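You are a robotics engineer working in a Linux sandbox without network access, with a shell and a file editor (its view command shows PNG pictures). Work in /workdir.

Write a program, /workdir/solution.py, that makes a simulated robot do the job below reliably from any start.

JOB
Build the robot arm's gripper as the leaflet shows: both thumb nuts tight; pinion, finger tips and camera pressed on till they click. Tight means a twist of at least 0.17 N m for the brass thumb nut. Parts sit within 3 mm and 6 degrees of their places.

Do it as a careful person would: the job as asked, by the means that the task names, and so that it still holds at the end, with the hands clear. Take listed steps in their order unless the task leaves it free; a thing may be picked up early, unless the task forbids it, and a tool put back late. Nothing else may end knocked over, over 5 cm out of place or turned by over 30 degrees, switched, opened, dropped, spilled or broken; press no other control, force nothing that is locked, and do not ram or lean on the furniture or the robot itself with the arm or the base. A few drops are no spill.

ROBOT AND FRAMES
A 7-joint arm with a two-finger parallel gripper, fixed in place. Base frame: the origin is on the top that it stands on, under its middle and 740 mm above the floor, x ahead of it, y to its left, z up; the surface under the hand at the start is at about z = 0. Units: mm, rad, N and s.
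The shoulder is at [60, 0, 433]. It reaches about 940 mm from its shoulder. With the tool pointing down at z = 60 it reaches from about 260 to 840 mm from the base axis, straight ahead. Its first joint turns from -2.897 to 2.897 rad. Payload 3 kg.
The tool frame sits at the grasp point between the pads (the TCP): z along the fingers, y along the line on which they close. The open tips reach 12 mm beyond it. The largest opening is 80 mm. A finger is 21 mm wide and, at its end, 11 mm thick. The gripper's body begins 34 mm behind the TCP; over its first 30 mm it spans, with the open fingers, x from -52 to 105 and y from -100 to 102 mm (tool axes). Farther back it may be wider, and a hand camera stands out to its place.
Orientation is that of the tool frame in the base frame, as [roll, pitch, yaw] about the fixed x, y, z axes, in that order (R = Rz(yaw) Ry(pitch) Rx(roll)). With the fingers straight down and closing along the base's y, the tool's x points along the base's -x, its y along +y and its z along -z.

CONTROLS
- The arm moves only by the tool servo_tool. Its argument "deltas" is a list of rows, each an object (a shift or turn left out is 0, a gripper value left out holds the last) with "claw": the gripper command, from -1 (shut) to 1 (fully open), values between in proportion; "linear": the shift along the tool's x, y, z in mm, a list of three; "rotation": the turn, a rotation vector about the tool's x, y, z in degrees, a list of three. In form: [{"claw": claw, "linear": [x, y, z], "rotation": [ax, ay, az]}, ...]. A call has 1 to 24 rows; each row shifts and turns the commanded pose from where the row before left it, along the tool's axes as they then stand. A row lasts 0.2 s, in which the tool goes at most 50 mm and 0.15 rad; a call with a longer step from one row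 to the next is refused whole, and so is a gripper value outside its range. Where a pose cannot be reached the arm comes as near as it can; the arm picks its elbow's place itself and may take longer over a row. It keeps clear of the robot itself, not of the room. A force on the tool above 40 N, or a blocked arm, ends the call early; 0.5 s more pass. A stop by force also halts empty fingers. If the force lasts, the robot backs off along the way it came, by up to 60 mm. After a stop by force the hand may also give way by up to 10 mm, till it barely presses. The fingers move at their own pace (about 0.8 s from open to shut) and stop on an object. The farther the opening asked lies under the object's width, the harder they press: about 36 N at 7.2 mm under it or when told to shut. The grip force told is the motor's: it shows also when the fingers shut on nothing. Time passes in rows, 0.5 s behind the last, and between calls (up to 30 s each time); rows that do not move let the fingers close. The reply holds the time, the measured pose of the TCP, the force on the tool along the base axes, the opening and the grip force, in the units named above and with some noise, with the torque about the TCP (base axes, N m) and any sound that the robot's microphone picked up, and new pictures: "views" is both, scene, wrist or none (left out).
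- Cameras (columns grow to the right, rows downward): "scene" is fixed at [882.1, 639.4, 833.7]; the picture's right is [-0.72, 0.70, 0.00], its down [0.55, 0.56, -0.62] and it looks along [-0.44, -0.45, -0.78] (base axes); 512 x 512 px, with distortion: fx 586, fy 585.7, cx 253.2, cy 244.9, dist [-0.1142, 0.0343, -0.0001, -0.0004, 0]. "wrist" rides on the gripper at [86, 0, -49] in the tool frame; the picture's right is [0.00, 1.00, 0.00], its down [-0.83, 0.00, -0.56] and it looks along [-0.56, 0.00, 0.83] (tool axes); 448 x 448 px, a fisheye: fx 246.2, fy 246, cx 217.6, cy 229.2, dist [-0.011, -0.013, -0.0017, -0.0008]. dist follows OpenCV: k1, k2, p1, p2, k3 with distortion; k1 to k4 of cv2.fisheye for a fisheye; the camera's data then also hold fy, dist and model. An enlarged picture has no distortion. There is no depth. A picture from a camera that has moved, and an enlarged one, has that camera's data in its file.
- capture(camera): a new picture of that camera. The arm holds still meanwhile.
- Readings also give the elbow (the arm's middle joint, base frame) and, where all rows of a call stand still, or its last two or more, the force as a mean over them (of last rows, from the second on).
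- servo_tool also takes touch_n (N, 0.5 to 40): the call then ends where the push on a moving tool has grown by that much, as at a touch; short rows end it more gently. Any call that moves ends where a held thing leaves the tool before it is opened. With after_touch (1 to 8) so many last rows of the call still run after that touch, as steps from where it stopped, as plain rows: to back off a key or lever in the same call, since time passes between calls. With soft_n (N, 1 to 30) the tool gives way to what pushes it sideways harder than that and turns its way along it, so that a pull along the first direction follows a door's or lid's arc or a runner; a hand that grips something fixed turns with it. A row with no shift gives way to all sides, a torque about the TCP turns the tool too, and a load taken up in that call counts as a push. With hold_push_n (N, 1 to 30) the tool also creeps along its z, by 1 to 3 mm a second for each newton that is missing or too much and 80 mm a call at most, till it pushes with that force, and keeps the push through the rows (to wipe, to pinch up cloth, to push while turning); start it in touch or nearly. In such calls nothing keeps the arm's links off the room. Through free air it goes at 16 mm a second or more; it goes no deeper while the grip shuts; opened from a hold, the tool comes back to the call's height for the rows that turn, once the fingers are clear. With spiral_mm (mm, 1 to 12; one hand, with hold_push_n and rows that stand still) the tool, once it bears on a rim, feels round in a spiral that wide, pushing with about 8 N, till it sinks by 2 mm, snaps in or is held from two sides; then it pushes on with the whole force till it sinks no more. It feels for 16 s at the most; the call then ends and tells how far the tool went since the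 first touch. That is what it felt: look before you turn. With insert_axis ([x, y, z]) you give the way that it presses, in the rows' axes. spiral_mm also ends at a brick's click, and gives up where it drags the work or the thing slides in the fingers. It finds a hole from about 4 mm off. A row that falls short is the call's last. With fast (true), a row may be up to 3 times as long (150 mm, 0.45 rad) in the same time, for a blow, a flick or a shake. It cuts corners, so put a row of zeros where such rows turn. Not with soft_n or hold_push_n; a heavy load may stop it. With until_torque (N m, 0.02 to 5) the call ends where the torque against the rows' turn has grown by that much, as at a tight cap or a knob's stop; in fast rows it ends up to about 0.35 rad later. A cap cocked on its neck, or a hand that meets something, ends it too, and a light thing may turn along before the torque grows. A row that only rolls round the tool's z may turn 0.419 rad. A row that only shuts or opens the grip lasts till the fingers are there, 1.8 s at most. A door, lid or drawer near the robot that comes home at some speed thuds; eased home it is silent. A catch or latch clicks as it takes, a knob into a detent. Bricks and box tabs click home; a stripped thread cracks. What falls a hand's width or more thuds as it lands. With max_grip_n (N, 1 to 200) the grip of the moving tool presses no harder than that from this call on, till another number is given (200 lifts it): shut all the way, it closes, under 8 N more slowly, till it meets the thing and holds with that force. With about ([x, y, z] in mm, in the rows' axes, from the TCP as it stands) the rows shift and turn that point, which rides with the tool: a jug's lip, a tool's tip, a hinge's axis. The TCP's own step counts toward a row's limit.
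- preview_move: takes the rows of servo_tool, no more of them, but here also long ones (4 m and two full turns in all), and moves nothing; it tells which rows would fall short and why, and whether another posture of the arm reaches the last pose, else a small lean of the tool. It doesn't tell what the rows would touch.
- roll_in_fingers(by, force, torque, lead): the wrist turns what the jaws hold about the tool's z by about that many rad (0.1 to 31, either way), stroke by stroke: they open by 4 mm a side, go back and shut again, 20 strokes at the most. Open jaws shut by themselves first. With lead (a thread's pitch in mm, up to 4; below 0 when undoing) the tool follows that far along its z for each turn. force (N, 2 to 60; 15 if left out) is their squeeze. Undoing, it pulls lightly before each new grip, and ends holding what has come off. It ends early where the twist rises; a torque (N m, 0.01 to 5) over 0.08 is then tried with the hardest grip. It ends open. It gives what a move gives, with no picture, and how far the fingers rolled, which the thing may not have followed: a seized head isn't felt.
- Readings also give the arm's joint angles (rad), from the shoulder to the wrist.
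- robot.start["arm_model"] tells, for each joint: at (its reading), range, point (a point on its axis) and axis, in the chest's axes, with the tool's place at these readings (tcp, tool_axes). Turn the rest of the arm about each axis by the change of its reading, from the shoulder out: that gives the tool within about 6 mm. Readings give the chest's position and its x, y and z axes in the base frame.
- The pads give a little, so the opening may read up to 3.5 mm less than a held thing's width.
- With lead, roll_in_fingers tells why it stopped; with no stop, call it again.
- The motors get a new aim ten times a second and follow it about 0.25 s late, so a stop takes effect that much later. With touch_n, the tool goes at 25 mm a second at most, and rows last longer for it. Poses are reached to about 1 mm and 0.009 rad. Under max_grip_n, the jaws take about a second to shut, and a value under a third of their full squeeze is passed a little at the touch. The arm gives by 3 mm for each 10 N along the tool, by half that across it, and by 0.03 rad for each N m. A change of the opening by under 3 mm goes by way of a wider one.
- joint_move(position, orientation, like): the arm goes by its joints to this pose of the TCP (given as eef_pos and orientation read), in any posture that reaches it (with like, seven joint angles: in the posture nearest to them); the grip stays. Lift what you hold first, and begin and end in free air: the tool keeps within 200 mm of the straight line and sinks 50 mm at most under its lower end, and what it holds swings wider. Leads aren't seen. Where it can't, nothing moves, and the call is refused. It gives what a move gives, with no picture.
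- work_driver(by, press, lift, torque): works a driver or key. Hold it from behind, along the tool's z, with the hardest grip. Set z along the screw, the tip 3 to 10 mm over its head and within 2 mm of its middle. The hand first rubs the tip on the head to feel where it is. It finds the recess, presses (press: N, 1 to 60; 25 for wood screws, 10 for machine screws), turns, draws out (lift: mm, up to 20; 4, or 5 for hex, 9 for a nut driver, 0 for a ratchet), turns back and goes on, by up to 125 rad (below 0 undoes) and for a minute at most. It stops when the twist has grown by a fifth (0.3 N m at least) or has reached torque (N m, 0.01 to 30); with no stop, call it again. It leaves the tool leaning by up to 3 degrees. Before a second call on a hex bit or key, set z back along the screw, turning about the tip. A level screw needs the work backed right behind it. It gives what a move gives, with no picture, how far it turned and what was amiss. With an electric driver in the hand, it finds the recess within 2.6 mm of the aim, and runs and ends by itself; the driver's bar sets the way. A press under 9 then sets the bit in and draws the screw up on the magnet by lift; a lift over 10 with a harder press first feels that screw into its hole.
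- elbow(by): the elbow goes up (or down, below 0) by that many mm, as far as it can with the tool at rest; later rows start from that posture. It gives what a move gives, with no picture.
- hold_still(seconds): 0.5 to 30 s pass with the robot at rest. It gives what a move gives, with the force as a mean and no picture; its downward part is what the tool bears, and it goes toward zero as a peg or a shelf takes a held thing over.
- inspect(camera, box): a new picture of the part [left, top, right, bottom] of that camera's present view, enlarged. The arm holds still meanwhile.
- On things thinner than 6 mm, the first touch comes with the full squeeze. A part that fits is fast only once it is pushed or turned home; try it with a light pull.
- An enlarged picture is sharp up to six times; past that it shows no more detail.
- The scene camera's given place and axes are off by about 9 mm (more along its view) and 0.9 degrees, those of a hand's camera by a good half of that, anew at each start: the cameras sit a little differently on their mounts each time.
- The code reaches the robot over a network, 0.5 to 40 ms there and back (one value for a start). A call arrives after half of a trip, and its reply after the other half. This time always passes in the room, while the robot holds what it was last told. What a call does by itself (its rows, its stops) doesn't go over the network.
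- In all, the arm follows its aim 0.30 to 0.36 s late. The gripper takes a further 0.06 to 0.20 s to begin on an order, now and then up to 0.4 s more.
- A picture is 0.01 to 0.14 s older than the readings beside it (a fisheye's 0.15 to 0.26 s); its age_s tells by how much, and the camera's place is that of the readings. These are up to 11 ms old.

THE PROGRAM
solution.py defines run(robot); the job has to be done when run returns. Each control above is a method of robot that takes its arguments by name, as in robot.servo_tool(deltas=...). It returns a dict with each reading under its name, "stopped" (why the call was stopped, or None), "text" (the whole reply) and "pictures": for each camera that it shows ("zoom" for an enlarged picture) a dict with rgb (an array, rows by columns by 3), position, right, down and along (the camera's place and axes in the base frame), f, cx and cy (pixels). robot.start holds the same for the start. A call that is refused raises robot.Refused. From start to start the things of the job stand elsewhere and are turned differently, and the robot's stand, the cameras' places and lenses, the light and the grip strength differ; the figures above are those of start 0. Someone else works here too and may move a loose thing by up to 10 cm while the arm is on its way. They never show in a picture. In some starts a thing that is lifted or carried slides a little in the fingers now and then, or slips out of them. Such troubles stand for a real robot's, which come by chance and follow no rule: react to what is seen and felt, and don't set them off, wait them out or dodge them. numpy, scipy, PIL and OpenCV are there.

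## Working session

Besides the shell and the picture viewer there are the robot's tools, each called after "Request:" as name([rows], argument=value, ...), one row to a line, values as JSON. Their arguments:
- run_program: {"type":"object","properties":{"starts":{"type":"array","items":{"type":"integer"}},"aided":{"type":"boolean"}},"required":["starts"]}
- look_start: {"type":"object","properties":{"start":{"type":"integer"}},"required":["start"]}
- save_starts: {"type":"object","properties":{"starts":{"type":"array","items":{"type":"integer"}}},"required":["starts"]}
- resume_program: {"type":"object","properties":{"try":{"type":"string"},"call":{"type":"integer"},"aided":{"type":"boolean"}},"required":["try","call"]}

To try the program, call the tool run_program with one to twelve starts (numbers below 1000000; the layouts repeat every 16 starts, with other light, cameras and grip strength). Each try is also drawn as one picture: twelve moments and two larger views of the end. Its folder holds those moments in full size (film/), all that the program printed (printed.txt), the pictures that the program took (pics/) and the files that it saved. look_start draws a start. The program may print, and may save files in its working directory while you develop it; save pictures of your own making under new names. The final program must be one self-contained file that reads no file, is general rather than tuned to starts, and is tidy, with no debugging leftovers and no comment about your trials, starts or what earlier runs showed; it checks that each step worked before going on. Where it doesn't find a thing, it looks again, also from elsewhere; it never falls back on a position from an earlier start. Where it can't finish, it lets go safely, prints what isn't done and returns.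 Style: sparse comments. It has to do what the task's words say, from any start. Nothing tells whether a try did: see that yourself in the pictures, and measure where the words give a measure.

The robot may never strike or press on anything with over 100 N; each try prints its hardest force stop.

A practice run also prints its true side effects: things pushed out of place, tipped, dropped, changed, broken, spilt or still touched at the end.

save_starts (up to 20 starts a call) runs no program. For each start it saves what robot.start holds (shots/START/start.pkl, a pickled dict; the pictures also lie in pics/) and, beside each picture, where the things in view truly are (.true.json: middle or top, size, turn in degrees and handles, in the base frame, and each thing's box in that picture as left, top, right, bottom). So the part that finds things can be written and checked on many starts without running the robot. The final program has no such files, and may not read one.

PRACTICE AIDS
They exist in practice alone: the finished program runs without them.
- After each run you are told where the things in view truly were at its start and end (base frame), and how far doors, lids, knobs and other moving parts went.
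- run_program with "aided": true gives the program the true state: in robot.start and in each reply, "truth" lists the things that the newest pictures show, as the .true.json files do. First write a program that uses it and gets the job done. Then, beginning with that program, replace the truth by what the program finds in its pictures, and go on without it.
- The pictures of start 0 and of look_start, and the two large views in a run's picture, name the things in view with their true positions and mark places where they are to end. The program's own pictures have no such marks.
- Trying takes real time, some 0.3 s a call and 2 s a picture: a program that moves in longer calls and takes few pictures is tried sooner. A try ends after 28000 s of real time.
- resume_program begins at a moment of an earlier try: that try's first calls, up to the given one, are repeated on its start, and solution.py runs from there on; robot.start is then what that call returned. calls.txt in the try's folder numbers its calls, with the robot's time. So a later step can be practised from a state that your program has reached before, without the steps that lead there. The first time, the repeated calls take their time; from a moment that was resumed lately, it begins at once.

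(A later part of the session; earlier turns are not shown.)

```bash
cd /workdir; cat dev/job0.py; cat dev/models.py
```

```text
# ---------------------------------------------------------------- getting about and looking

RANGE_BIAS = 0.6  # mm by which the housing's outline reads too far


class GiveUp(Exception):
    pass


class Scout:
    """Moves the hand about the room and keeps track of where things are."""

    def __init__(self, robot):
        self.robot = robot
        self.arm = Arm(robot)
        self.room = Room()
        self.table = None
        self.held = self.grip = None
        self.doubted = []
        self.upset = set()

    def empty_handed(self):
        return self.arm.width < self.grip.width - 4.5

    def gauge(self):
        """A function that tells how much room the hand and its load have at a pose."""
        blocks, points = hand_blocks(self.arm.width), self.room.points()
        if not self.held:
            return lambda T: clearance(T, blocks, points)
        load, tree = self.held.points[::3], cKDTree(points)
        return lambda T: min(clearance(T, blocks, points), apply(T, load)[:, 2].min(),
                             tree.query(apply(T, load), distance_upper_bound=20)[0].min() - 2)

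    def travel(self, goal):
        """Goes to goal by the lowest clear way; False if there is none."""
        arm, room_at = self.arm, self.gauge()
        if room_at(goal) < 1:
            return False

        def is_clear(first, last):
            shares = np.linspace(0, 1, int(np.abs(last - first) @ (50, 50, 30, 30, 15, 20, 8)) + 3)[1:]
            return all(room_at(arm.chain.forward(first + u * (last - first))[0]) > 9 for u in shares)

        near = np.linalg.norm((goal - arm.aim)[:2, 3]) < 40
        for height in (0 if near else 110, 130, 160, 200, 85, 260, 330):
            leave, arrive = way_up(arm.aim, height, room_at, goal), way_up(goal, height, room_at, arm.aim)
            first = arm.angles if np.allclose(leave[-1], arm.aim) else arm.chain.posture(leave[-1])
            last = arm.chain.posture(arrive[-1])
            if first is not None and last is not None and is_clear(first, last):
                free = arm.along(leave) or not arm.reply['stopped']
                if free and is_clear(arm.angles, last) and arm.swing(arrive[-1], last) and arm.along(arrive[::-1]):
                    return True
                if arm.bumped:
                    raise GiveUp('the hand met something on its way')
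                if self.held and self.empty_handed():
                    break
        return False

    def viewpoints(self, target, height, slants, suits):
        """Poses from which the camera sees the target, the handiest first."""
        turns = np.r_[wrist_turn(self.arm.aim), np.linspace(-1.57, 3.14, 7)]
        options = []
        for slant in slants:
            for side in np.arange(8 if slant else 1) * np.pi / 4:
                eye = target + height * np.array([np.tan(slant) * np.cos(side), np.tan(slant) * np.sin(side), 1])
                if not suits(unit(target - eye)):
                    continue
                for wrist, lean in product(turns, (0, -0.45) if slant > 0.6 else (0,)):
                    axes = down(wrist + np.pi + bearing(eye)) @ turn((0, lean, 0))
                    T = frame(eye - axes @ self.arm.mount[:3, 3], axes)
                    column, row = self.arm.pixel_of(target, T)[0]
                    if 130 < column < 310 and 60 < row < 230 and in_reach(T):
                        effort = np.linalg.norm((T - self.arm.aim)[:3, 3]) + 90 * abs(wrist_turn(T) - turns[0])
                        options.append((effort + 500 * slant + abs(column - 218), len(options), eye, T))
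        return [(eye, T) for _, _, eye, T in sorted(options)]

    def go_and_look(self, target, half, height, slants=(0, 0.3, 0.55, 0.75, 0.9), suits=lambda way: True, part=None):
        """A picture of the target from the best place that the hand can get to, or None."""
        options = self.viewpoints(target, height, slants, suits)
        if part:
            options.sort(key=lambda option: round(5 * behind(option[0], part.points[::20], self.room.blocks()).mean()))
        room_at = self.gauge()
        free = (T for _, T in options if room_at(T) > 10)
        for T in islice(free, 8):
            if self.travel(T):
                return self.arm.look(target, half)
        return None

    def take_stock(self):
        """Finds housing and leaflet in the scene camera, then measures them and the loose parts with the hand's."""
        scene = View(self.robot.start['pictures']['scene'])
        for swing in (0.6, -1.2, 0.6, None):
            table = table_tint(scene)
            rough = find_housing(scene, table)
            leaflet = rough and find_leaflet(scene, table, rough)
            if leaflet:
                break
            if swing is None:
                raise GiveUp('the housing and the leaflet were not found')
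            about = frame(SHOULDER) @ flat(0, 0, 0, swing) @ frame(-SHOULDER)
            self.arm.move(raised(self.arm.aim, 340))
            self.arm.move(about @ self.arm.aim, rest=2)
            scene = View(self.robot.capture(camera='scene')['pictures']['scene'])
        rough = refine(scene, rough, reaches=(4, 3, 2, 2))
        self.room.fixed += [rough, leaflet]
        if not any(self.calibrate(rough, *where) for where in ((250, (0, 0.3, 0.55)), (280, (0.3, 0.55)), (210, (0.55, 0.3)))):
            raise GiveUp('the housing could not be measured')
        rough.pose = rough.pose @ flat(0, 0, 0, np.pi * (rough.pose[:3, 0] @ self.room.housing.pose[:3, 0] < 0))
        error = self.room.housing.pose @ inverse(rough.pose)
        housing, leaflet.pose = self.room.housing, error @ leaflet.pose
        back = apply(inverse(housing.pose), leaflet.pose[:3, 3])[1]
        wall = Thing('wall', housing.pose @ flat(0, back, 0, np.pi * (back > 0)))
        self.room.fixed[1:] = [housing, Thing('peg', housing.pose), leaflet, wall]
        views = self.survey()
        leaflet.pose = refine_leaflet(views, self.table, leaflet)
        say('leaflet', apply(leaflet.pose @ inverse(LEAFLET_LEAN), (0, -96.5, 0)).round(), np.degrees(yaw_of(leaflet.pose)).round(1))

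    def calibrate(self, rough, height, slants):
        """Fits the housing's place and the camera's mount together, from all round; False if that fails."""
        arm = self.arm
        first = self.go_and_look(rough.pose[:3, 3] + 30 * UP, 200, height, slants)
        self.table = first and table_tint(first)
        housing = first and find_housing(first, self.table)
        if not housing:
            return False
        ends = [refine(first, Thing('housing', housing.pose @ flat(0, 0, 0, a))) for a in (0, np.pi)]
        housing = min(ends, key=lambda h: sample(first.ink('light'), first.project(apply(h.pose, (*PEG, 46)))[None])[0, 0])
        place, views = housing.pose[:3, 3], [first]
        stations = [(-1.5, -40, 0, 150, 0), (-1.5, 50, 50, 140, 0), (0, -20, -50, 140, 0), (0, -10, 0, 150, 0.3),
                    (1.6, -30, 0, 150, 0), (3.0, 10, 40, 140, -0.3), (3.0, -50, -30, 150, 0)]
        for wrist, back, side, above, tilt in stations if wrist_turn(arm.aim) < 0.8 else stations[::-1]:
            axes = down(wrist + np.pi + bearing(place))
            if self.travel(frame(place + axes @ (back, side, -above), axes @ turn((0, tilt, 0)))):
                views.append(arm.look(place + 30 * UP, 90))
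        mount = arm.mount

        def scene(x):
            for view in views:
                view.pose = view.tool @ mount @ frame(x[4:7], turn(x[7:]))
            return [showing(view, 'housing', flat(*x[:4])) for view in views]

        start = np.r_[place[:2], 0, yaw_of(housing.pose), np.zeros(6)]
        spread = (8, 8, 0.5, 0.05, 6, 6, 10, 0.015, 0.015, 0.015)
        DEBUG(views=views, housing=housing, mount=mount)
        x, matched, _ = fit_edges(scene, start, spread, (50, 35, 25, 16, 10, 6, 4, 3, 3))
        say('calibration', x.round(3), matched)
        if matched < 0.6:
            return False
        self.room.housing = Thing('housing', flat(*x[:4]))
        arm.mount = frame((0, 0, RANGE_BIAS)) @ mount @ frame(x[4:7], turn(x[7:]))
        return True

    def note_parts(self, view):
        """Replaces what is known of the loose parts in view by what the picture shows."""
        self.table = table_tint(view, self.table)
        hiding = self.room.blocks() + view.hand
        seen = spot(view, self.table, hiding)
        self.room.bare |= ground_map(view, colour_masks(view, self.table)['table']) > 0.5
        DEBUG(survey=view, fixed=self.room.fixed + self.room.fitted, parts=seen)

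        def grade(part):
            """How well the picture shows a part at that place."""
            pixels = view.project(part.points[::20])
            inside = ((pixels > 5) & (pixels < len(view.rgb) - 5)).all(1).mean()
            way = view.pose[:3, 3] - part.middle
            return (inside * (1 - behind(view.pose[:3, 3], part.points[::20], hiding).mean())) ** 3 * view.focal[0] * way[2] / (way @ way)

        for part in seen:
            part.grade = grade(part)
        kept = [old for old in self.room.loose if grade(old) < max(0.6 * old.grade, 0.2)]
        fresh = [new for new in seen if new.grade > 0.2 and self.room.holds(new) and not any(new.overlaps(old) for old in kept)]
        self.room.loose = kept + fresh
        return fresh

    def survey(self, wanted=None, turn_by=0.0):
        """Pictures of the table on both sides of the housing; with a kind, only till one is seen."""
        views = []
        for out in (1, 0, -1):
            towards = turn((0, 0, turn_by)) @ self.room.housing.pose[:3, 0] * out
            view = self.go_and_look(self.room.housing.pose[:3, 3] + 260 * towards, 300, 290,
                                    (0.3, 0.55) if out else (0, 0.3), lambda way: way @ towards >= 0)
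            views += [view] if view else []
            if view and any(part.kind == wanted for part in self.note_parts(view)):
                break
        return views

    def look_closer(self, part, needed=0.8):
        """The part as measured from close by, or None if it does not stand there."""
        view = self.go_and_look(part.middle, 100, 230, part=part)
        self.room.forget(part)
        seen = [new for new in (self.note_parts(view) if view else ()) if new.kind == part.kind]
        for new in sorted(seen, key=lambda p: np.linalg.norm(p.middle - part.middle)):
            fitted = refine(view, new, self.room.blocks())
            say('located', part.kind, fitted.middle[:2].round(1), round(np.degrees(yaw_of(fitted.pose))), round(new.score, 2), round(fitted.score, 2))
            if fitted.score > (0.6 if part.kind in ('servo', 'bridge', 'nut') else needed):
                new.pose = right_way_round([view], fitted).pose
                return new
        return None

    def examine(self, part):
        """The part as measured from several sides, however it lies, or None if it is not there."""
        place, views = part.middle, []
        for _ in range(3):
            ways = [unit(place - view.pose[:3, 3]) for view in views]
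            view = self.go_and_look(place, 85, 160, (0.55, 0.75, 0.3), lambda way: all(way @ other < 0.78 for other in ways), part)
            views += [view] if view else []
        self.room.loose = [other for other in self.room.loose if other.kind != part.kind or np.linalg.norm(other.middle - place) > 30]
        DEBUG(examine=views, part=part, others=self.room.things(), table=self.table, truth=list(TRUTH))
        found = len(views) > 1 and find_lying(views, self.table, part.kind, place, self.room.things())
        if not found:
            say('examined', part.kind, 'nothing', len(views))
            return None
        say('examined', part.kind, found.middle.round(1), 'up', found.pose[:3, 2].round(2), 'low', found.points[:, 2].min().round(1), round(found.score, 2), len(views), near_truth(found.middle))
        self.room.loose = [other for other in self.room.loose if not other.overlaps(found)] + [found]
        return found

    def measure(self, part):
        first, second = (self.examine, self.look_closer) if part.kind in self.upset else (self.look_closer, self.examine)
        return first(part) or second(part) or self.look_closer(part, 0.65)

    def promise(self, part):
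        doubts = sum(part.kind == other.kind and part.overlaps(other) for other in self.doubted)
        return part.score - np.linalg.norm(part.middle - self.room.housing.middle) / 1000 - 0.7 * doubts

    def locate(self, kind):
        """A loose part of the kind, measured from close by."""
        for turn_by in (0, 0.5, -0.5, 1.57, None):
            for _ in range(4):
                known = [part for part in self.room.loose if part.kind == kind and self.promise(part) > -1]
                if known:
                    guess = max(known, key=self.promise)
                    part = self.measure(guess)
                    if part:
                        return part
                    self.doubted.append(guess)
            if turn_by is not None:
                self.survey(kind, turn_by)
        part = self.examine(Thing(kind, shifted(self.room.housing.pose, RIM * UP)))
        if not part:
            raise GiveUp(f'no loose {kind} was found')
        return part


# ---------------------------------------------------------------- the kit
# Each part has its origin on its underside. The housing's is on the table, under the servo's
# shaft, with the camera's peg at +x, +y.

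POCKET_FLOOR, DECK, RIM, POST_TOP, STUD_TOP = 7.0, 34.8, 40.5, 59.5, 74.6
STUDS = (46.0, -46.0)
PEG = (50.0, 48.0)
JAW_POST = 38.0


def jaw_solids():
    teeth = [prism([(x - 2.1, 18.8), (x + 2.1, 18.8), (x + 0.5, 14.1), (x - 0.5, 14.1), (x, 21)], 0, 24)
             for x in -72.7 + 2 * np.pi * np.arange(12)]
    return [box(-76, 5, 18.8, 30.9, 0, 24), box(-5, 5, -8, 20, 14.5, 24), box(-5, 5, -8, 8, 14.5, 43.8),
            box(-2.9, 2.9, -5, 5, 42, 56.8, 0.5), *teeth]


def pinion_solids():
    tooth = np.array([(12.5, -1.7), (12.5, 1.7), (16, 1.35), (16, -1.35), (17.9, 0.5), (17.9, -0.5)])
    return [rod(0, 0, 13.5, 1, 11.2), *[prism(tooth @ turn((0, 0, k * np.pi / 8))[:2, :2], 1, 11.2) for k in range(16)]]


SOLIDS = {
    'housing': [box(-83.8, 83.8, -58, 58, 0, 6), prism(rounded(66, 57, 6.5), 6, DECK),
                *[rod(0, y, 7.4, DECK, POST_TOP) for y in STUDS], *[rod(0, y, 2.9, POST_TOP, STUD_TOP, 0.5) for y in STUDS],
                *[box(*sides, DECK, RIM) for sides in ((-66, 66, 31.4, 34.9), (-66, 66, -34.9, -31.4), (62, 66, -34.9, 34.9),
                                                       (-66, -62, -34.9, 34.9), (20, 62, -13.7, 13.7), (-62, -40, -13.7, 13.7))]],
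    'peg': [box(PEG[0] - 4, PEG[0] + 4, PEG[1] - 4, PEG[1] + 4, DECK, 46.4, 0.4)],
    'servo': [box(-30, 10, -10, 10, 0, 37.2, 0.5), box(-37, 17, -9.8, 9.8, 27.8, 29.8, 0.3),
              rod(0, 0, 6.3, 36, 39.6), rod(0, 0, 3, 39.1, 46.2, 0.5)],
    'pinion': pinion_solids(),
    'jaw': jaw_solids(),
    'bridge': [prism(rounded(18.5, 56.5, 8.5), 0, 4, 0.5), box(-8, 8, -14, 14, 0, 16, 1)],
    'nut': [rod(0, 0, 12.15, 4.5, 14), rod(0, 0, 7, 0, 5)],
    'tip': [box(-7.5, 7.5, -10, 10, 0, 23.2, 1.8)],
    'camera': [box(-9, 9, -9, 9, 0, 22.3, 1.6), rod(0, 0, 6.5, 21, 27.8, 0.5)],
    'leaflet': [Solid([(x, y, z) for x in (-210, 210) for y, z in ((0, 0), (0, 297), (-172, 87.4))])],
    'wall': [box(-900, 900, -262, -260, 0, 600)],
    'stand': [box(-230, 147, -135, 215, 70, 100), rod(0, 0, 109, 0, 70), rod(-185, 165, 38, 100, 600)],
}
LEAFLET_LEAN = frame(axes=turn((0.47, 0, 0)))
POCKET = box(-30.5, 10.5, -10.5, 10.5, DECK, DECK)

# Outlines that show as edges, each with the ink that is higher inside it.
FEATURES = {
    'housing': [(SOLIDS['housing'], 'white'), (SOLIDS['peg'], 'dark'), ([POCKET], 'dark'),
                ([box(20.1, 62, -13.7, 13.7, 40.2, 40.2)], 'light'), ([box(-62, -40.1, -13.7, 13.7, 40.2, 40.2)], 'light'),
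                ([box(-62, 62, -31.4, 31.4, RIM, RIM)], 'dark')],
    'servo': [(SOLIDS['servo'][:3], 'dark'), (SOLIDS['servo'][3:], 'warm')],
    'pinion': [(SOLIDS['pinion'], 'warm')],
    'jaw': [(SOLIDS['jaw'], 'blue')],
    'bridge': [(SOLIDS['bridge'], 'black')],
    'nut': [(SOLIDS['nut'], 'warm')],
    'tip': [(SOLIDS['tip'], 'warm')],
    'camera': [(SOLIDS['camera'][:1], 'green'), (SOLIDS['camera'][1:], 'black')],
}
# The mouths of through holes, underneath and on top.
HOLES = {'bridge': [[rod(0, y, 3.5, z, z) for y in STUDS] for z in (0, 4)], 'nut': [[rod(0, 0, 3.65, z, z)] for z in (0, 14)]}
SOCKETS = {'tip': (2.9, 5, 0), 'pinion': (3, 3, 1)}
SHAFT = surface([rod(0, 0, 5, 40, 46)], 1)
COUNT = {'bridge': 1, 'servo': 1, 'pinion': 1, 'jaw': 2, 'nut': 2, 'tip': 2, 'camera': 1}
SYMMETRY = {'housing': 2, 'servo': 1, 'pinion': 16, 'jaw': 1, 'bridge': 2, 'nut': 24, 'tip': 2, 'camera': 4}
SURFACES = {kind: surface(solids, {'leaflet': 12, 'wall': 35, 'stand': 8}.get(kind, 3)) for kind, solids in SOLIDS.items()}
SURFACES['bridge'] = surface([box(-18.5, 18.5, -56.5, 56.5, 0, 4), SOLIDS['bridge'][1]], 3)


class Thing:
    def __init__(self, kind, pose, score=1.0):
        self.kind, self.pose, self.score = kind, pose, score
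        self.grade = 0.0

    def overlaps(self, other):
        large = {self.kind, other.kind} <= {'servo', 'bridge'} or self.kind == other.kind == 'jaw'
        return np.linalg.norm((self.middle - other.middle)[:2]) < (30 if large else 12)

    def coincides(self, other):
        return self.upright and np.linalg.norm((self.pose - other.pose)[:3, 3]) < 3.5

    @property
    def middle(self):
        return apply(self.pose, np.mean(bounds(SOLIDS[self.kind]), 0))

    @property
    def upright(self):
        return self.pose[2, 2] > np.cos(0.12)

    @property
    def on_side(self):
        return abs(self.pose[2, 2]) < 0.3

    @property
    def radius(self):
        return np.linalg.norm(np.ptp(SURFACES[self.kind], axis=0)) / 2

    @property
    def flipped(self):
        """The other way of lying that has the same outline."""
        centre, spin = np.mean(bounds(SOLIDS[self.kind]), 0), turn((0, 0, np.pi) if self.kind == 'servo' else (np.pi, 0, 0))
        return Thing(self.kind, self.pose @ frame(centre - spin @ centre, spin), self.score)

    @property
    def points(self):
        return apply(self.pose, SURFACES[self.kind])

    @property
    def blocks(self):
        return [(solid, self.pose) for solid in SOLIDS[self.kind][:8 if self.kind == 'housing' else 4]]
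```

```bash
cd /workdir; cat dev/job1.py
```

```text
# ---------------------------------------------------------------- taking up and setting down

class Astray(Exception):
    """A part is not where, or not held how, it was taken to be."""


class Handler(Scout):
    def __init__(self, robot):
        super().__init__(robot)
        self.first_sight = None
        self.failed_grips = []

    def pick(self, part, grip, opening):
        """Takes the part up; False if the hand cannot get to it."""
        arm = self.arm
        if any(np.allclose(part.pose @ grip.pose, T, atol=(0.1, 0.1, 0.1, 3)) for T in self.failed_grips):
            return False
        arm.grip(opening)
        if not self.travel(backed(part.pose @ grip.pose, grip.depth + 20)):
            return False
        self.confirm(part)
        T = part.pose @ grip.pose
        if arm.move(backed(T, grip.depth + 5), 5, touch_n=6):
            arm.settle(backed(T, grip.depth + 5))
            arm.move(T, 5, touch_n=5)
        self.say('down')
        if np.linalg.norm((arm.pose - T)[:3, 3]) < 4:
            arm.grip(0)
        if not grip.width - 4 < arm.width < max(grip.width, grip.span) + 1.5:
            self.say('missed')
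            arm.grip(opening)
            arm.move(backed(T, grip.depth + 20), 15)
            self.upset.add(part.kind)
            self.failed_grips.append(T)
            raise Astray(f'the fingers did not close on the {part.kind}')
        self.room.forget(part)
        self.size_up(part, grip)
        arm.move(shifted(backed(arm.aim, 15), 5 * UP), 10)
        self.check_hold()
        return True

    def confirm(self, part):
        """A last look at the part before the fingers go down on it."""
        view, hiding = self.arm.look(part.middle, part.radius + 12), self.room.blocks()
        if behind(view.pose[:3, 3], part.points[::10], hiding).mean() < 0.6:
            now = refine(view, part, hiding, (20, 12, 8, 5, 3, 3))
            DEBUG(close=view, part=now)
            say('close', (now.middle - part.middle)[:2].round(1), rotation_between(part.pose, now.pose)[2].round(3), round(now.score, 2))
            if now.score < (0.5 if part.upright else 0.3) or np.linalg.norm(now.middle - part.middle) > 4:
                raise Astray(f'the {part.kind} is not where it was seen')
            part.pose = right_way_round([view], now).pose
            if part.pose is not now.pose:
                raise Astray(f'the {part.kind} lies the other way round')

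    def size_up(self, part, grip):
        """Works out how the part sits in the fingers, which have centred it and turned it square."""
        arm = self.arm
        miss = inverse(arm.pose) @ part.pose @ grip.pose
        pitch = turn(rotation_between(np.eye(4), miss) * (0, 1, 0))
        self.grip, self.held = grip, Thing(part.kind, frame(miss[:3, 3] * (1, 0, 1), pitch) @ inverse(grip.square))
        if grip not in GRIPS[part.kind]:
            return
        view = self.look_at_held()
        seen = find_held(view, self.held, (3, 0.5, 0.1, 0.001, 0.001, 0.03))
        DEBUG(inhand=view, held=self.held, seen=seen, truth=list(TRUTH))
        say('held', (self.held.pose @ grip.square)[:3, 3].round(1), (seen.pose @ inverse(self.held.pose))[:3, 3].round(1), round(seen.score, 2), 'w', arm.width, round(grip.width, 1), true_in_hand(self))
        pushed = (seen.pose @ inverse(self.held.pose))[0, 3]
        if seen.score > 0.5 and abs(pushed) > 1.3:
            self.held.pose[0, 3] += pushed
        self.first_sight = max(find_held(view, self.held, (3, 0.5, 3, 0.01, 0.08, 0.02)), seen, key=lambda fit: fit.score)

    def look_at_held(self):
        view = self.arm.look(apply(self.arm.pose, self.held.middle), self.held.radius + 10)
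        alike = [thing for thing in self.room.things() if thing.kind == self.held.kind and view.depth(thing.points).min() > 20]
        view.hand += [(solid, thing.pose) for thing in alike for solid in SOLIDS[thing.kind]]
        return view

    def note_sliding(self):
        """Looks whether the part has slid in the fingers; False if its pose there is no longer known."""
        view = self.look_at_held()
        slide, matched = find_slide(view, self.first_sight)
        moved = np.linalg.norm(apply(slide, self.held.points) - self.held.points, axis=1).max()
        DEBUG(inhand=view, held=self.first_sight, slide=slide, truth=list(TRUTH))
        say('slide', slide[:3, 3].round(1), rotation_between(np.eye(4), slide).round(3), round(moved, 1), round(self.first_sight.score, 2), round(matched, 2), true_in_hand(self), 'SLID' if moved > 1.2 or matched < 0.35 else '')
        if moved > 1.2:
            self.held.pose, self.first_sight.pose = slide @ self.held.pose, slide @ self.first_sight.pose
        return matched > 0.35

    def check_hold(self):
        if self.empty_handed():
            self.say('DROPPED')
            kind, place = self.held.kind, apply(self.arm.pose, self.held.middle)
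            self.held = None
            points = self.room.points()
            floor = points[np.linalg.norm((points - place)[:, :2], axis=1) < 8, 2].max(initial=0)
            self.expect(Thing(kind, shifted(turned_poses(kind, place)[0], floor * UP)))
            raise Astray(f'the {kind} slipped out of the fingers')

    def expect(self, part):
        """Notes a part that may have tumbled, to be looked for first and with care."""
        part.score = 2.0
        self.room.loose.append(part)
        self.upset.add(part.kind)

    def carry(self, where, height):
        """Brings the held part to that height over its place; False if there is no way."""
        reached = self.travel(shifted(where @ inverse(self.held.pose), height * UP))
        self.check_hold()
        return reached

    def put_aside(self, seat, lie=None, last_resort=()):
        """Sets the held part down on bare table, and tells where."""
        arm, part = self.arm, Thing(self.held.kind, self.arm.pose @ self.held.pose)
        places = chain(islice(free_places(self.room, part, self.grip, seat, lie), 8), last_resort)
        there = next((there for there in places if self.carry(there, 25)), None)
        if there is None:
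            raise GiveUp(f'there is no place to set the {part.kind} down')
        arm.move(shifted(there @ inverse(self.held.pose), -8 * UP), 2.5, touch_n=3)
        self.say('set down')
        self.check_hold()
        arm.ease_off()
        arm.grip(self.grip.width + 12)
        self.held, part.pose = None, there
        if lie is None:
            self.room.loose.append(part)
        else:
            self.expect(part)
        arm.move(backed(arm.aim, self.grip.depth + 20), 15)
        return there

    def shift(self, part, seat):
        """Moves an awkwardly placed part to where it can be gripped for fitting, or turns a toppled one toward upright."""
        points = self.room.points(without=part)
        ways = ((*way, None) for way in shifting_grips(points, part)) if part.upright else righting_grips(points, part)
        for grip, opening, lie in islice(ways, 15):
            say('shift', part.kind, grip.note)
            if next(free_places(self.room, part, grip, seat, lie), None) is not None and self.pick(part, grip, opening):
                if self.put_aside(seat, lie, [part.pose]) is part.pose:
                    self.failed_grips.append(part.pose @ grip.pose)
                return
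        self.doubted.append(part)
        self.failed_grips.clear()
        raise Astray(f'the hand cannot get at the {part.kind}')


# ---------------------------------------------------------------- the job

class Step:
    """A part's place on the housing, and how far above it the part first meets its guide."""

    def __init__(self, name, kind, place, entry):
        self.name, self.kind, self.seat, self.entry = name, kind, flat(*place), entry


STEPS = [
    Step('servo', 'servo', (0, 0, POCKET_FLOOR, 0), 28),
    Step('pinion', 'pinion', (0, 0, 46.6, 0), 7),
    *[Step(f'jaw {k + 1}', 'jaw', (side * JAW_POST, 0, DECK, k * np.pi), 23.5) for k, side in enumerate((1, -1))],
    Step('bridge plate', 'bridge', (0, 0, POST_TOP, 0), 15.5),
    *[Step(f'thumb nut {k + 1}', 'nut', (0, y, POST_TOP + 4, 0), 11.5) for k, y in enumerate(STUDS)],
    *[Step(f'finger tip {k + 1}', 'tip', (side * JAW_POST, 0, DECK + 43.8, 0), 13.5) for k, side in enumerate((1, -1))],
    Step('camera', 'camera', (*PEG, DECK, 0), 12),
]
CLICKING = ('pinion', 'tip', 'camera')
PITCH = 1.0  # mm a turn
TIGHT = 0.17  # N m


class Builder(Handler):
    def __init__(self, robot):
        super().__init__(robot)
        self.shortfalls = []

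    def build(self):
        self.take_stock()
        say([(p.kind[:3], *p.middle[:2].round().astype(int).tolist()) for p in self.room.loose])
        self.clear_surroundings()
        for step in STEPS:
            self.fit(step)

    def seat_of(self, step):
        return self.room.housing.pose @ step.seat

    def clear_surroundings(self):
        """Moves parts off the housing that the growing assembly would shut in."""
        housing = self.room.housing
        for index, step in {step.kind: (index, step) for index, step in enumerate(STEPS)}.values():
            points = np.concatenate([housing.points, *[Thing(s.kind, self.seat_of(s)).points for s in STEPS[:index]]])
            for part in [p for p in self.room.loose if p.kind == step.kind and np.linalg.norm(p.middle - housing.middle) < 160]:
                if index and not any(shifting_grips(points, part, 0.7)):
                    try:
                        part = self.measure(part)
                        if part:
                            self.shift(part, self.seat_of(step))
                    except Astray as trouble:
                        print(f'Making room: {trouble}.')

    def fit(self, step):
        seat = self.seat_of(step)
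        say('==', step.name, self.arm.reply['time'])
        for _ in range(14):
            try:
                if self.held:
                    self.put_aside(seat)
                part = self.locate(step.kind)
                grips = fitting_grips(self.room.points(without=part), part, seat, wrist_turn(self.arm.aim)) if part.upright else []
                for grip, opening, turned in grips[:3]:
                    if self.pick(part, grip, opening):
                        return self.install(step, turned)
                self.shift(part, seat)
            except Astray as trouble:
                print(f'{step.name.capitalize()}: {trouble}.')
        raise GiveUp(f'the {step.name} could not be fitted')

    def install(self, step, seat):
        arm, room = self.arm, self.room
        if step.kind == 'nut':
            seat = seat @ flat(0, 0, 0, 2.8 - wrist_turn(seat @ inverse(self.held.pose)))
        top = max(thing.points[:, 2].max() for thing in (room.housing, *room.fitted))
        if not self.carry(seat, top + 14 - seat[2, 3]):
            raise Astray('the hand cannot bring it to its place')
        if not any(self.insert(step, seat) for _ in range(3)):
            self.upset.add(step.kind)
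            raise Astray('it does not go in')
        home, self.held = seat @ inverse(self.held.pose), None
        if step.kind == 'nut':
            self.screw_down(step, np.r_[seat[:2, 3], home[2, 3]])
        arm.grip(self.grip.width + 6)
        arm.move(raised(arm.aim, top + 45), 15)
        part = Thing(step.kind, seat)
        if step.kind in CLICKING and not arm.clicked:
            self.expect(part)
            raise Astray('its catch has let go')
        if not self.is_seated(part):
            self.upset.add(step.kind)
            raise Astray('it is not seen in its place')
        room.fitted.append(part)

    def insert(self, step, seat):
        """Lowers the held part onto its guide and presses it home; False, with the part lifted off, if it sticks."""
        arm = self.arm
        arm.move(shifted(seat @ inverse(self.held.pose), (step.entry + 8) * UP), 15, rest=2, touch_n=8)
        self.check_hold()
        known = self.note_sliding()
        P = seat @ inverse(self.held.pose)
        if not known or np.linalg.norm(lean_of(P)) > 0.12 or clearance(P, hand_blocks(self.grip.width + 6), self.room.points()) < 0.3:
            raise Astray('it does not sit right in the fingers')
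        over = shifted(P, (step.entry + 4) * UP)
        arm.settle(over)
        arm.clicked = False
        arm.move(shifted(P, -1.5 * UP), 3, touch_n=4)
        self.say('in')
        self.check_hold()
        arm.press(5)
        self.say(f'pressed, left {(arm.pose - P)[2, 3]:.1f}')
        if (arm.pose - P)[2, 3] > step.entry - 2.5 and step.kind != 'pinion':
            arm.press(10, spiral_mm=3)
            self.say(f'SPIRAL, left {(arm.pose - P)[2, 3]:.1f}')
        if step.kind != 'nut' and not arm.clicked and (arm.pose - P)[2, 3] > 1.5:
            arm.press(10, rows=12)
            self.say(f'pressed 10, left {(arm.pose - P)[2, 3]:.1f}')
        left = (arm.pose - P)[2, 3]
        arm.ease_off()
        self.check_hold()
        if self.click_home(P) if step.kind in CLICKING else left < (step.entry - 2.5 if step.kind == 'nut' else 2):
            return True
        arm.move(raised(arm.aim, over[2, 3] + 4), 5, touch_n=15)
        return False

    def click_home(self, P):
        """Pushes the held part home briskly till its catch is heard to take, and lets go if the catch then holds."""
        arm = self.arm
        for _ in range(7):
            if arm.clicked:
                arm.grip(self.grip.width + 6)
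                self.say('let go')
                if arm.clicked:
                    return True
                arm.grip(0)
            if (arm.pose - P)[2, 3] > 3:
                break
            arm.move(shifted(arm.aim, 4.5 * UP), 3, rest=2)
            arm.move(shifted(arm.aim, -7.5 * UP), 3, rest=2)
            self.say('brisk')
            arm.ease_off()
        return arm.clicked

    def screw_down(self, step, home):
        """Runs the nut down, stroke by stroke, with a light grip that slips once it bears; then tightens it."""
        arm = self.arm
        first, last = arm.chain.limits[:, 6] + (0.3, -0.25)
        place, peaks = np.r_[home[:2], arm.pose[2, 3]], []
        for _ in range(20):
            arm.grip(0, 10)
            if self.empty_handed():
                self.upset.add(step.kind)
                raise Astray('it has left its stud')
            place[2] = max(place[2] - PITCH * (last - arm.angles[6]) / (2 * np.pi), home[2])
            arm.spin(last, place)
            bears = arm.twist > 0.06 and place[2] < home[2] + 2
            self.say(f'stroke {arm.twist:.2f}')
            arm.grip(self.grip.width + 6)
            arm.spin(first, place)
            if bears or place[2] == home[2]:
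                peaks.append(self.tighten(place))
                if peaks[-1] > TIGHT + 0.015:
                    return
                if sum(peak > 0.12 for peak in peaks) > 2:
                    self.shortfalls.append(f'The {step.name} is tight only to about {max(peaks):.2f} N m.')
                    return
        raise GiveUp(f'the {step.name} does not run down')

    def tighten(self, place):
        """Turns on with a firm grip till the nut is well tight or the fingers slip; the highest twist felt."""
        arm, twists, peak = self.arm, [], 0.0
        arm.grip(0, 32)
        while len(twists) < (24 if peak > 0.08 else 10) and peak < TIGHT + 0.07:
            arm.spin(arm.angles[6] + 0.06, place)
            twists.append(arm.twist)
            peak = max(peak, sum(twists[-3:]) / 3)
        self.say(f'tight {peak:.3f} {arm.reply["grasp_force"]} {twists}')
        arm.grip(self.grip.width + 6)
        return peak

    def is_seated(self, part):
        """Whether the part shows in its place: at a glance, or else from several sides."""
        view = self.arm.look(part.middle, part.radius + 15)
        seen = refine(view, part, [block for thing in self.room.fitted for block in thing.blocks], (12, 8, 5, 3, 3))
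        DEBUG(after=view, fixed=[seen])
        say('seated', (seen.middle - part.middle)[:2].round(1), rotation_between(part.pose, seen.pose)[2].round(3), round(seen.score, 2), true_on_housing(self, part))
        if part.kind == 'nut' or seen.score > 0.4 and right_way_round([view], seen).coincides(part):
            return True
        self.room.loose.append(part)
        seen = self.examine(part)
        if seen and seen.coincides(part):
            self.room.forget(seen)
            return True
        return False

    def withdraw(self):
        """Sets down what is still held and takes the hand clear of the work."""
        arm = self.arm
        if self.held:
            with suppress(GiveUp, Astray):
                self.put_aside(self.seat_of(STEPS[len(self.room.fitted)]))
        if self.held:
            arm.move(shifted(arm.aim, -arm.pose[2, 3] * UP), 5, touch_n=3)
            arm.grip(self.grip.width + 12)
            self.held = None
            arm.move(backed(arm.aim, 40), 5, touch_n=10)
        with suppress(GiveUp):
            if not self.travel(raised(arm.aim, 220)):
                arm.move(backed(arm.aim, 40), 5, touch_n=10)


def run(robot):
    builder = Builder(robot)
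    try:
        builder.build()
    except (GiveUp, robot.Refused) as why:
        print(f'Stopped: {why}.')
    builder.withdraw()
    left = [step.name for step in STEPS[len(builder.room.fitted):]]
    if left:
        builder.shortfalls.append(f'Not fitted: {", ".join(left)}.')
    print(' '.join(builder.shortfalls) or 'The gripper is built.')
```

```bash
cd /workdir; cat dev/t_survey.py dev/t_house.py dev/debug.py dev/build.sh dev/spy_run.py; sed -n 1,140p dev/geo.py
```

```text
import sys,json,pickle,time
exec(''.join(open(f'dev/{n}.py').read() for n in ('geo','models','sight','arm')))
np.set_printoptions(precision=1,suppress=True,linewidth=200)
def load(path):
    f=open(path,'rb')
    while True:
        try: yield pickle.load(f)
        except EOFError: return
def view_of(d):
    v=View(d['picture']); v.pose=d['pose']; v.tool=d['tool']; v.width=d['width']
    v.hand=[(s,v.tool) for s in hand_solids(d['width'])]; return v
def draw(v,things,im=None):
    im=v.rgb.copy() if im is None else im
    for p in things:
        patch,c=silhouette(v,SOLIDS[p.kind],p.pose); cs,_=cv2.findContours(patch,0,1); cv2.drawContours(im,cs,-1,(255,0,255),1,offset=tuple(map(int,c)))
        cv2.putText(im,f'{p.kind[:3]} {p.score:.2f}',tuple(map(int,c)),0,.4,(255,255,0))
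    return im
def sheet(ims,name='tmp/a.png',cols=4):
    ims=list(ims)
    while len(ims)%cols: ims.append(ims[0]*0)
    cv2.imwrite(name,np.vstack([np.hstack(ims[k:k+cols]) for k in range(0,len(ims),cols)])[:,:,::-1])
if __name__=='__main__':
    ims=[]
    for d in load(sys.argv[1]):
        if 'survey' in d:
            v=view_of(d['survey']); fixed=[Thing(*t) for t in d['fixed']]; tb=table_tint(v)
            hid=[b for t in fixed for b in t.blocks]+v.hand
            parts=spot(v,tb,hid); ims.append(draw(v,parts))
            m=colour_masks(v,tb); im=np.zeros_like(v.rgb)
            for k,c in dict(table=(0,70,50),white=(255,255,255),bridge=(150,150,150),servo=(90,60,90),jaw=(0,0,255),tip=(255,0,0),pinion=(255,128,0),nut=(255,255,0),camera=(0,255,0)).items(): im[m[k]]=c
            im[covered(v,hid,3)]//=2; ims.append(im)
    sheet(ims[:12],cols=4)
import sys; sys.path.insert(0,'dev')
from dbg import *
np.set_printoptions(suppress=True,linewidth=150)
V=pickle.load(open('dev/views7.pkl','rb'))
views=[View(v[1]) for v in V if v[0]=='housing']
D=dict(bx=83.3,by=57.2,bz=6,hx=65.4,hy=57,hr=6,deck=35,rx=65.4,ry=34.6,rz=41,ix=61.4,iy=31,p0=-30.5,p1=10.3,py=10.5,l0=20,s0=-40.5,ly=13.4,lz=40,gx=50,gy=48,gw=4,gz=45.5,sy=46,sr=3,sz=75,pr=8,pz=61)
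def build(d):
    globals().update({k+'_':v for k,v in d.items()})
    return [([box(-bx_,bx_,-by_,by_,bz_,bz_),prism(rounded(hx_,hy_,hr_),deck_,deck_),prism(rounded(hx_,hy_,hr_),bz_,deck_),box(-rx_,rx_,-ry_,ry_,deck_,rz_),box(-bx_,bx_,-by_,by_,0,bz_)]+[rod(0,s*sy_,pr_,deck_,pz_) for s in (-1,1)]+[rod(0,s*sy_,sr_,pz_,sz_,0.5) for s in (-1,1)],'white'),
      ([box(p0_,p1_,-py_,py_,deck_,deck_)],'dark'),
      ([box(gx_-gw_,gx_+gw_,gy_-gw_,gy_+gw_,deck_,gz_,0.4)],'dark'),
      ([box(l0_,ix_,-ly_,ly_,lz_,lz_)],'light'),([box(-ix_,s0_,-ly_,ly_,lz_,lz_)],'light'),
      ([box(-ix_,ix_,-iy_,iy_,rz_,rz_)],'dark'),([box(-rx_,rx_,-ry_,ry_,rz_,rz_)],'light')]
def scene(x,feats):
    for v in views: v.correct(x[4:])
    return [(v,flat(*x[:4]),feats,()) for v in views]
x0=np.r_[500.1,189.4,0,0.0024,-1.34,4.97,9.49,0.0066,-0.0004,0.0079]
x,m,sd=fit_edges(lambda x:scene(x,build(D)),x0,[5,5,1e-3,.05,5,5,5,.02,.02,.02]); print(x,m,sd)
x,D=fit_dims(build,D,[k for k in D if k!='deck'],scene,x,[5,5,1e-3,.05,5,5,5,.02,.02,.02])
pickle.dump((x,D),open('dev/house.pkl','wb'))
save([overlay(views[i],flat(*x[:4]),build(D)) for i in (3,13)])


import pickle, time
np.set_printoptions(suppress=True, linewidth=200, precision=3)
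LOG = []
def DEBUG(**k):
    for v in k.get('views', []): v.inks = {}
    def plain(v):
        if isinstance(v, View): return dict(picture=v.picture, pose=v.pose.copy(), tool=getattr(v, 'tool', None), width=getattr(v, 'width', None))
        if isinstance(v, Thing): return (v.kind, v.pose.copy(), v.score)
        if isinstance(v, (list, tuple)): return [plain(u) for u in v]
        return v
    with open('log.pkl', 'ab') as f: pickle.dump({n: plain(v) for n, v in k.items()}, f)
_look = Arm.look
def look(self, *a):
    v = _look(self, *a); v.width = self.width; return v
Arm.look = look
class Spy:
    def __init__(s, robot): s.r = robot; s.n = 0
    def __getattr__(s, name):
        f = getattr(s.r, name)
        if name in ('start', 'Refused'): return f
        def call(**k):
            r = f(**k); s.n += 1
            with open('spy.txt', 'a') as o:
                keep = [l for l in r['text'].split('\n') if not l.startswith(('chest', 'elbow'))]
                o.write(f"{s.n} {name} {({a: b for a, b in k.items() if a != 'deltas'})} rows={len(k.get('deltas', []))} | " + ' | '.join(keep) + '\n')
            if r.get('truth'): TRUTH[:] = r['truth']
            return r
        return call
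TRUTH = []

def say(*a):
    with open('say.txt', 'a') as f: print(*a, file=f)
_print = print
def print(*a, **k):
    _print(*a, **k)
    if not k: say('!!', *a)

def near_truth(place):
    t = sorted(TRUTH, key=lambda t: np.linalg.norm(np.array(t['centre']) - place))[:1]
    return [(t[0]['name'].split()[-1], t[0]['centre'], t[0]['yaw'], t[0].get('tilt'))] if t else []

def true_in_hand(self):
    """True middle of the held part minus the believed one, in the tool frame."""
    m = apply(self.arm.pose, self.held.middle)
    t = sorted(TRUTH, key=lambda t: np.linalg.norm(np.array(t['centre']) - m))[:1]
    return t and ('true', ((np.array(t[0]['centre']) - m) @ self.arm.pose[:3, :3]).round(1), t[0].get('tilt'))

def true_on_housing(self, part):
    return [(apply(inverse(self.room.housing.pose), t['centre']).round(1), t['yaw'], t['tilt']) for t in TRUTH if np.linalg.norm(np.array(t['centre']) - part.middle) < 8][:1]

def _say(self, tag):
    r = self.arm.reply
    extra = [l[:50] for l in r['text'].split('\n') if l.startswith(('heard', 'stopped', 'spiral', 'felt'))]
    say(tag, r['time'], apply(inverse(self.room.housing.pose), self.arm.pose[:3, 3]).round(1), 'F', self.arm.force.round(1), 'w', r['grip_width'], *extra)
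Scout.say = _say
cd /workdir; cat dev/geo.py dev/models.py dev/sight.py dev/arm.py dev/plan.py dev/job0.py dev/debug.py dev/job1.py dev/spy_run.py "$@" > solution.py; python3 -c "import ast;ast.parse(open('solution.py').read())"; python3 -m pyflakes solution.py 2>/dev/null | head


_run = run
def run(robot):
    _run(Spy(robot))
_withdraw = Builder.withdraw
def withdraw(self):
    _withdraw(self)
    if len(self.room.fitted) == 10 and TRUTH:
        self.robot.capture(camera='wrist')
        out = []
        for part in self.room.fitted:
            t = min(TRUTH, key=lambda t: np.linalg.norm(np.array(t['centre']) - part.middle))
            d = np.array(t['centre']) - part.middle
            if np.linalg.norm(d) < 10:
                a = np.degrees(wrap(np.radians(t['yaw']) - yaw_of(part.pose), np.pi / 2)) if part.kind not in ('nut', 'pinion') else 0
                out.append(f"{part.kind[:3]} {np.linalg.norm(d):.1f}/{abs(a):.0f}/{t.get('tilt')}")
        say('FINAL', *out)
Builder.withdraw = withdraw
import re
from contextlib import suppress
from functools import cached_property
from heapq import heappop, heappush
from itertools import chain, islice, product

import cv2
import numpy as np
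from scipy import ndimage
from scipy.spatial import ConvexHull, cKDTree
from scipy.spatial.transform import Rotation


# ---------------------------------------------------------------- frames

UP = np.array([0.0, 0.0, 1.0])


def unit(vector):
    return vector / max(np.linalg.norm(vector), 1e-9)


def turn(vector):
    return Rotation.from_rotvec(np.asarray(vector, float)).as_matrix()


def frame(place=(0, 0, 0), axes=None):
    T = np.eye(4)
    T[:3, 3] = place
    if axes is not None:
        T[:3, :3] = axes
    return T


def flat(x, y, z, yaw):
    return frame((x, y, z), turn((0, 0, yaw)))


def apply(T, points):
    return np.asarray(points, float) @ T[:3, :3].T + T[:3, 3]


def inverse(T):
    return frame(-T[:3, :3].T @ T[:3, 3], T[:3, :3].T)


def shifted(T, by):
    return frame(T[:3, 3] + by, T[:3, :3])


def yaw_of(T):
    return np.arctan2(T[1, 0], T[0, 0])


def wrap(angle, period=2 * np.pi):
    return (angle + period / 2) % period - period / 2


def rotation_between(A, B):
    """The rotation vector, in base axes, that takes A's axes to B's."""
    return Rotation.from_matrix(B[:3, :3] @ A[:3, :3].T).as_rotvec()


# ---------------------------------------------------------------- solids

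class Solid:
    """A convex body: the hull of its corners, grown by a radius."""

    def __init__(self, corners, radius=0.0):
        self.corners = np.asarray(corners, float)
        self.radius = radius


def prism(outline, z0, z1, radius=0.0):
    return Solid([(x, y, z) for z in {z0 + radius, z1 - radius} for x, y in outline], radius)


def box(x0, x1, y0, y1, z0, z1, radius=0.0):
    r = radius
    return prism([(x, y) for x in (x0 + r, x1 - r) for y in (y0 + r, y1 - r)], z0, z1, r)


def circle(x, y, r, n=36):
    a = np.arange(n) * 2 * np.pi / n
    return np.c_[x + r * np.cos(a), y + r * np.sin(a)]


def rod(x, y, r, z0, z1, radius=0.0):
    return prism(circle(x, y, r - radius), z0, z1, radius)


def rounded(hx, hy, r):
    ring = circle(0, 0, r, 24) @ turn((0, 0, np.pi / 24))[:2, :2] / np.cos(np.pi / 24)
    return ring + np.sign(ring) * (hx - r, hy - r)


def surface(solids, spacing):
    """Points all over the faces of the solids."""
    points = []
    for solid in solids:
        hull = ConvexHull(solid.corners)
        for corners, plane in zip(solid.corners[hull.simplices], hull.equations):
            n = int(np.linalg.norm(corners - corners[[1, 2, 0]], axis=1).max() / spacing) + 1
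            shares = np.array([(i, j, n - i - j) for i in range(n + 1) for j in range(n + 1 - i)]) / n
            points.append(shares @ corners + plane[:3] * solid.radius)
    points = np.concatenate(points)
    points = points[np.argsort(-np.abs(points).sum(1))]
    return points[np.unique(np.round(points / spacing), axis=0, return_index=True)[1]]


def bounds(solids):
    return (np.min([s.corners.min(0) - s.radius for s in solids], 0),
            np.max([s.corners.max(0) + s.radius for s in solids], 0))


def distance_to_block(origin, rays, solid, T, margin=0.0):
    """How far the rays go before they meet the solid's bounding box; inf where they miss it."""
    low, high = bounds([solid])
    start, along = apply(inverse(T), origin), rays @ T[:3, :3] + 1e-9
    a, b = (low - margin - start) / along, (high + margin - start) / along
    enter, leave = np.minimum(a, b).max(1), np.maximum(a, b).min(1)
    return np.where((enter < leave) & (leave > 0), enter, np.inf)


def behind(eye, points, blocks):
    """Which of the points the blocks hide from the eye."""
    ways = np.linalg.norm(points - eye, axis=1)
    hidden = np.zeros(len(points), bool)
    for solid, T in blocks:
        hidden |= distance_to_block(eye, (points - eye) / ways[:, None], solid, T, 0.5) < ways - 3
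    return hidden


# ---------------------------------------------------------------- pictures

class View:
    """A picture with its camera, and the solids of the hand where they show in it."""

    def __init__(self, picture):
        self.picture = picture
```

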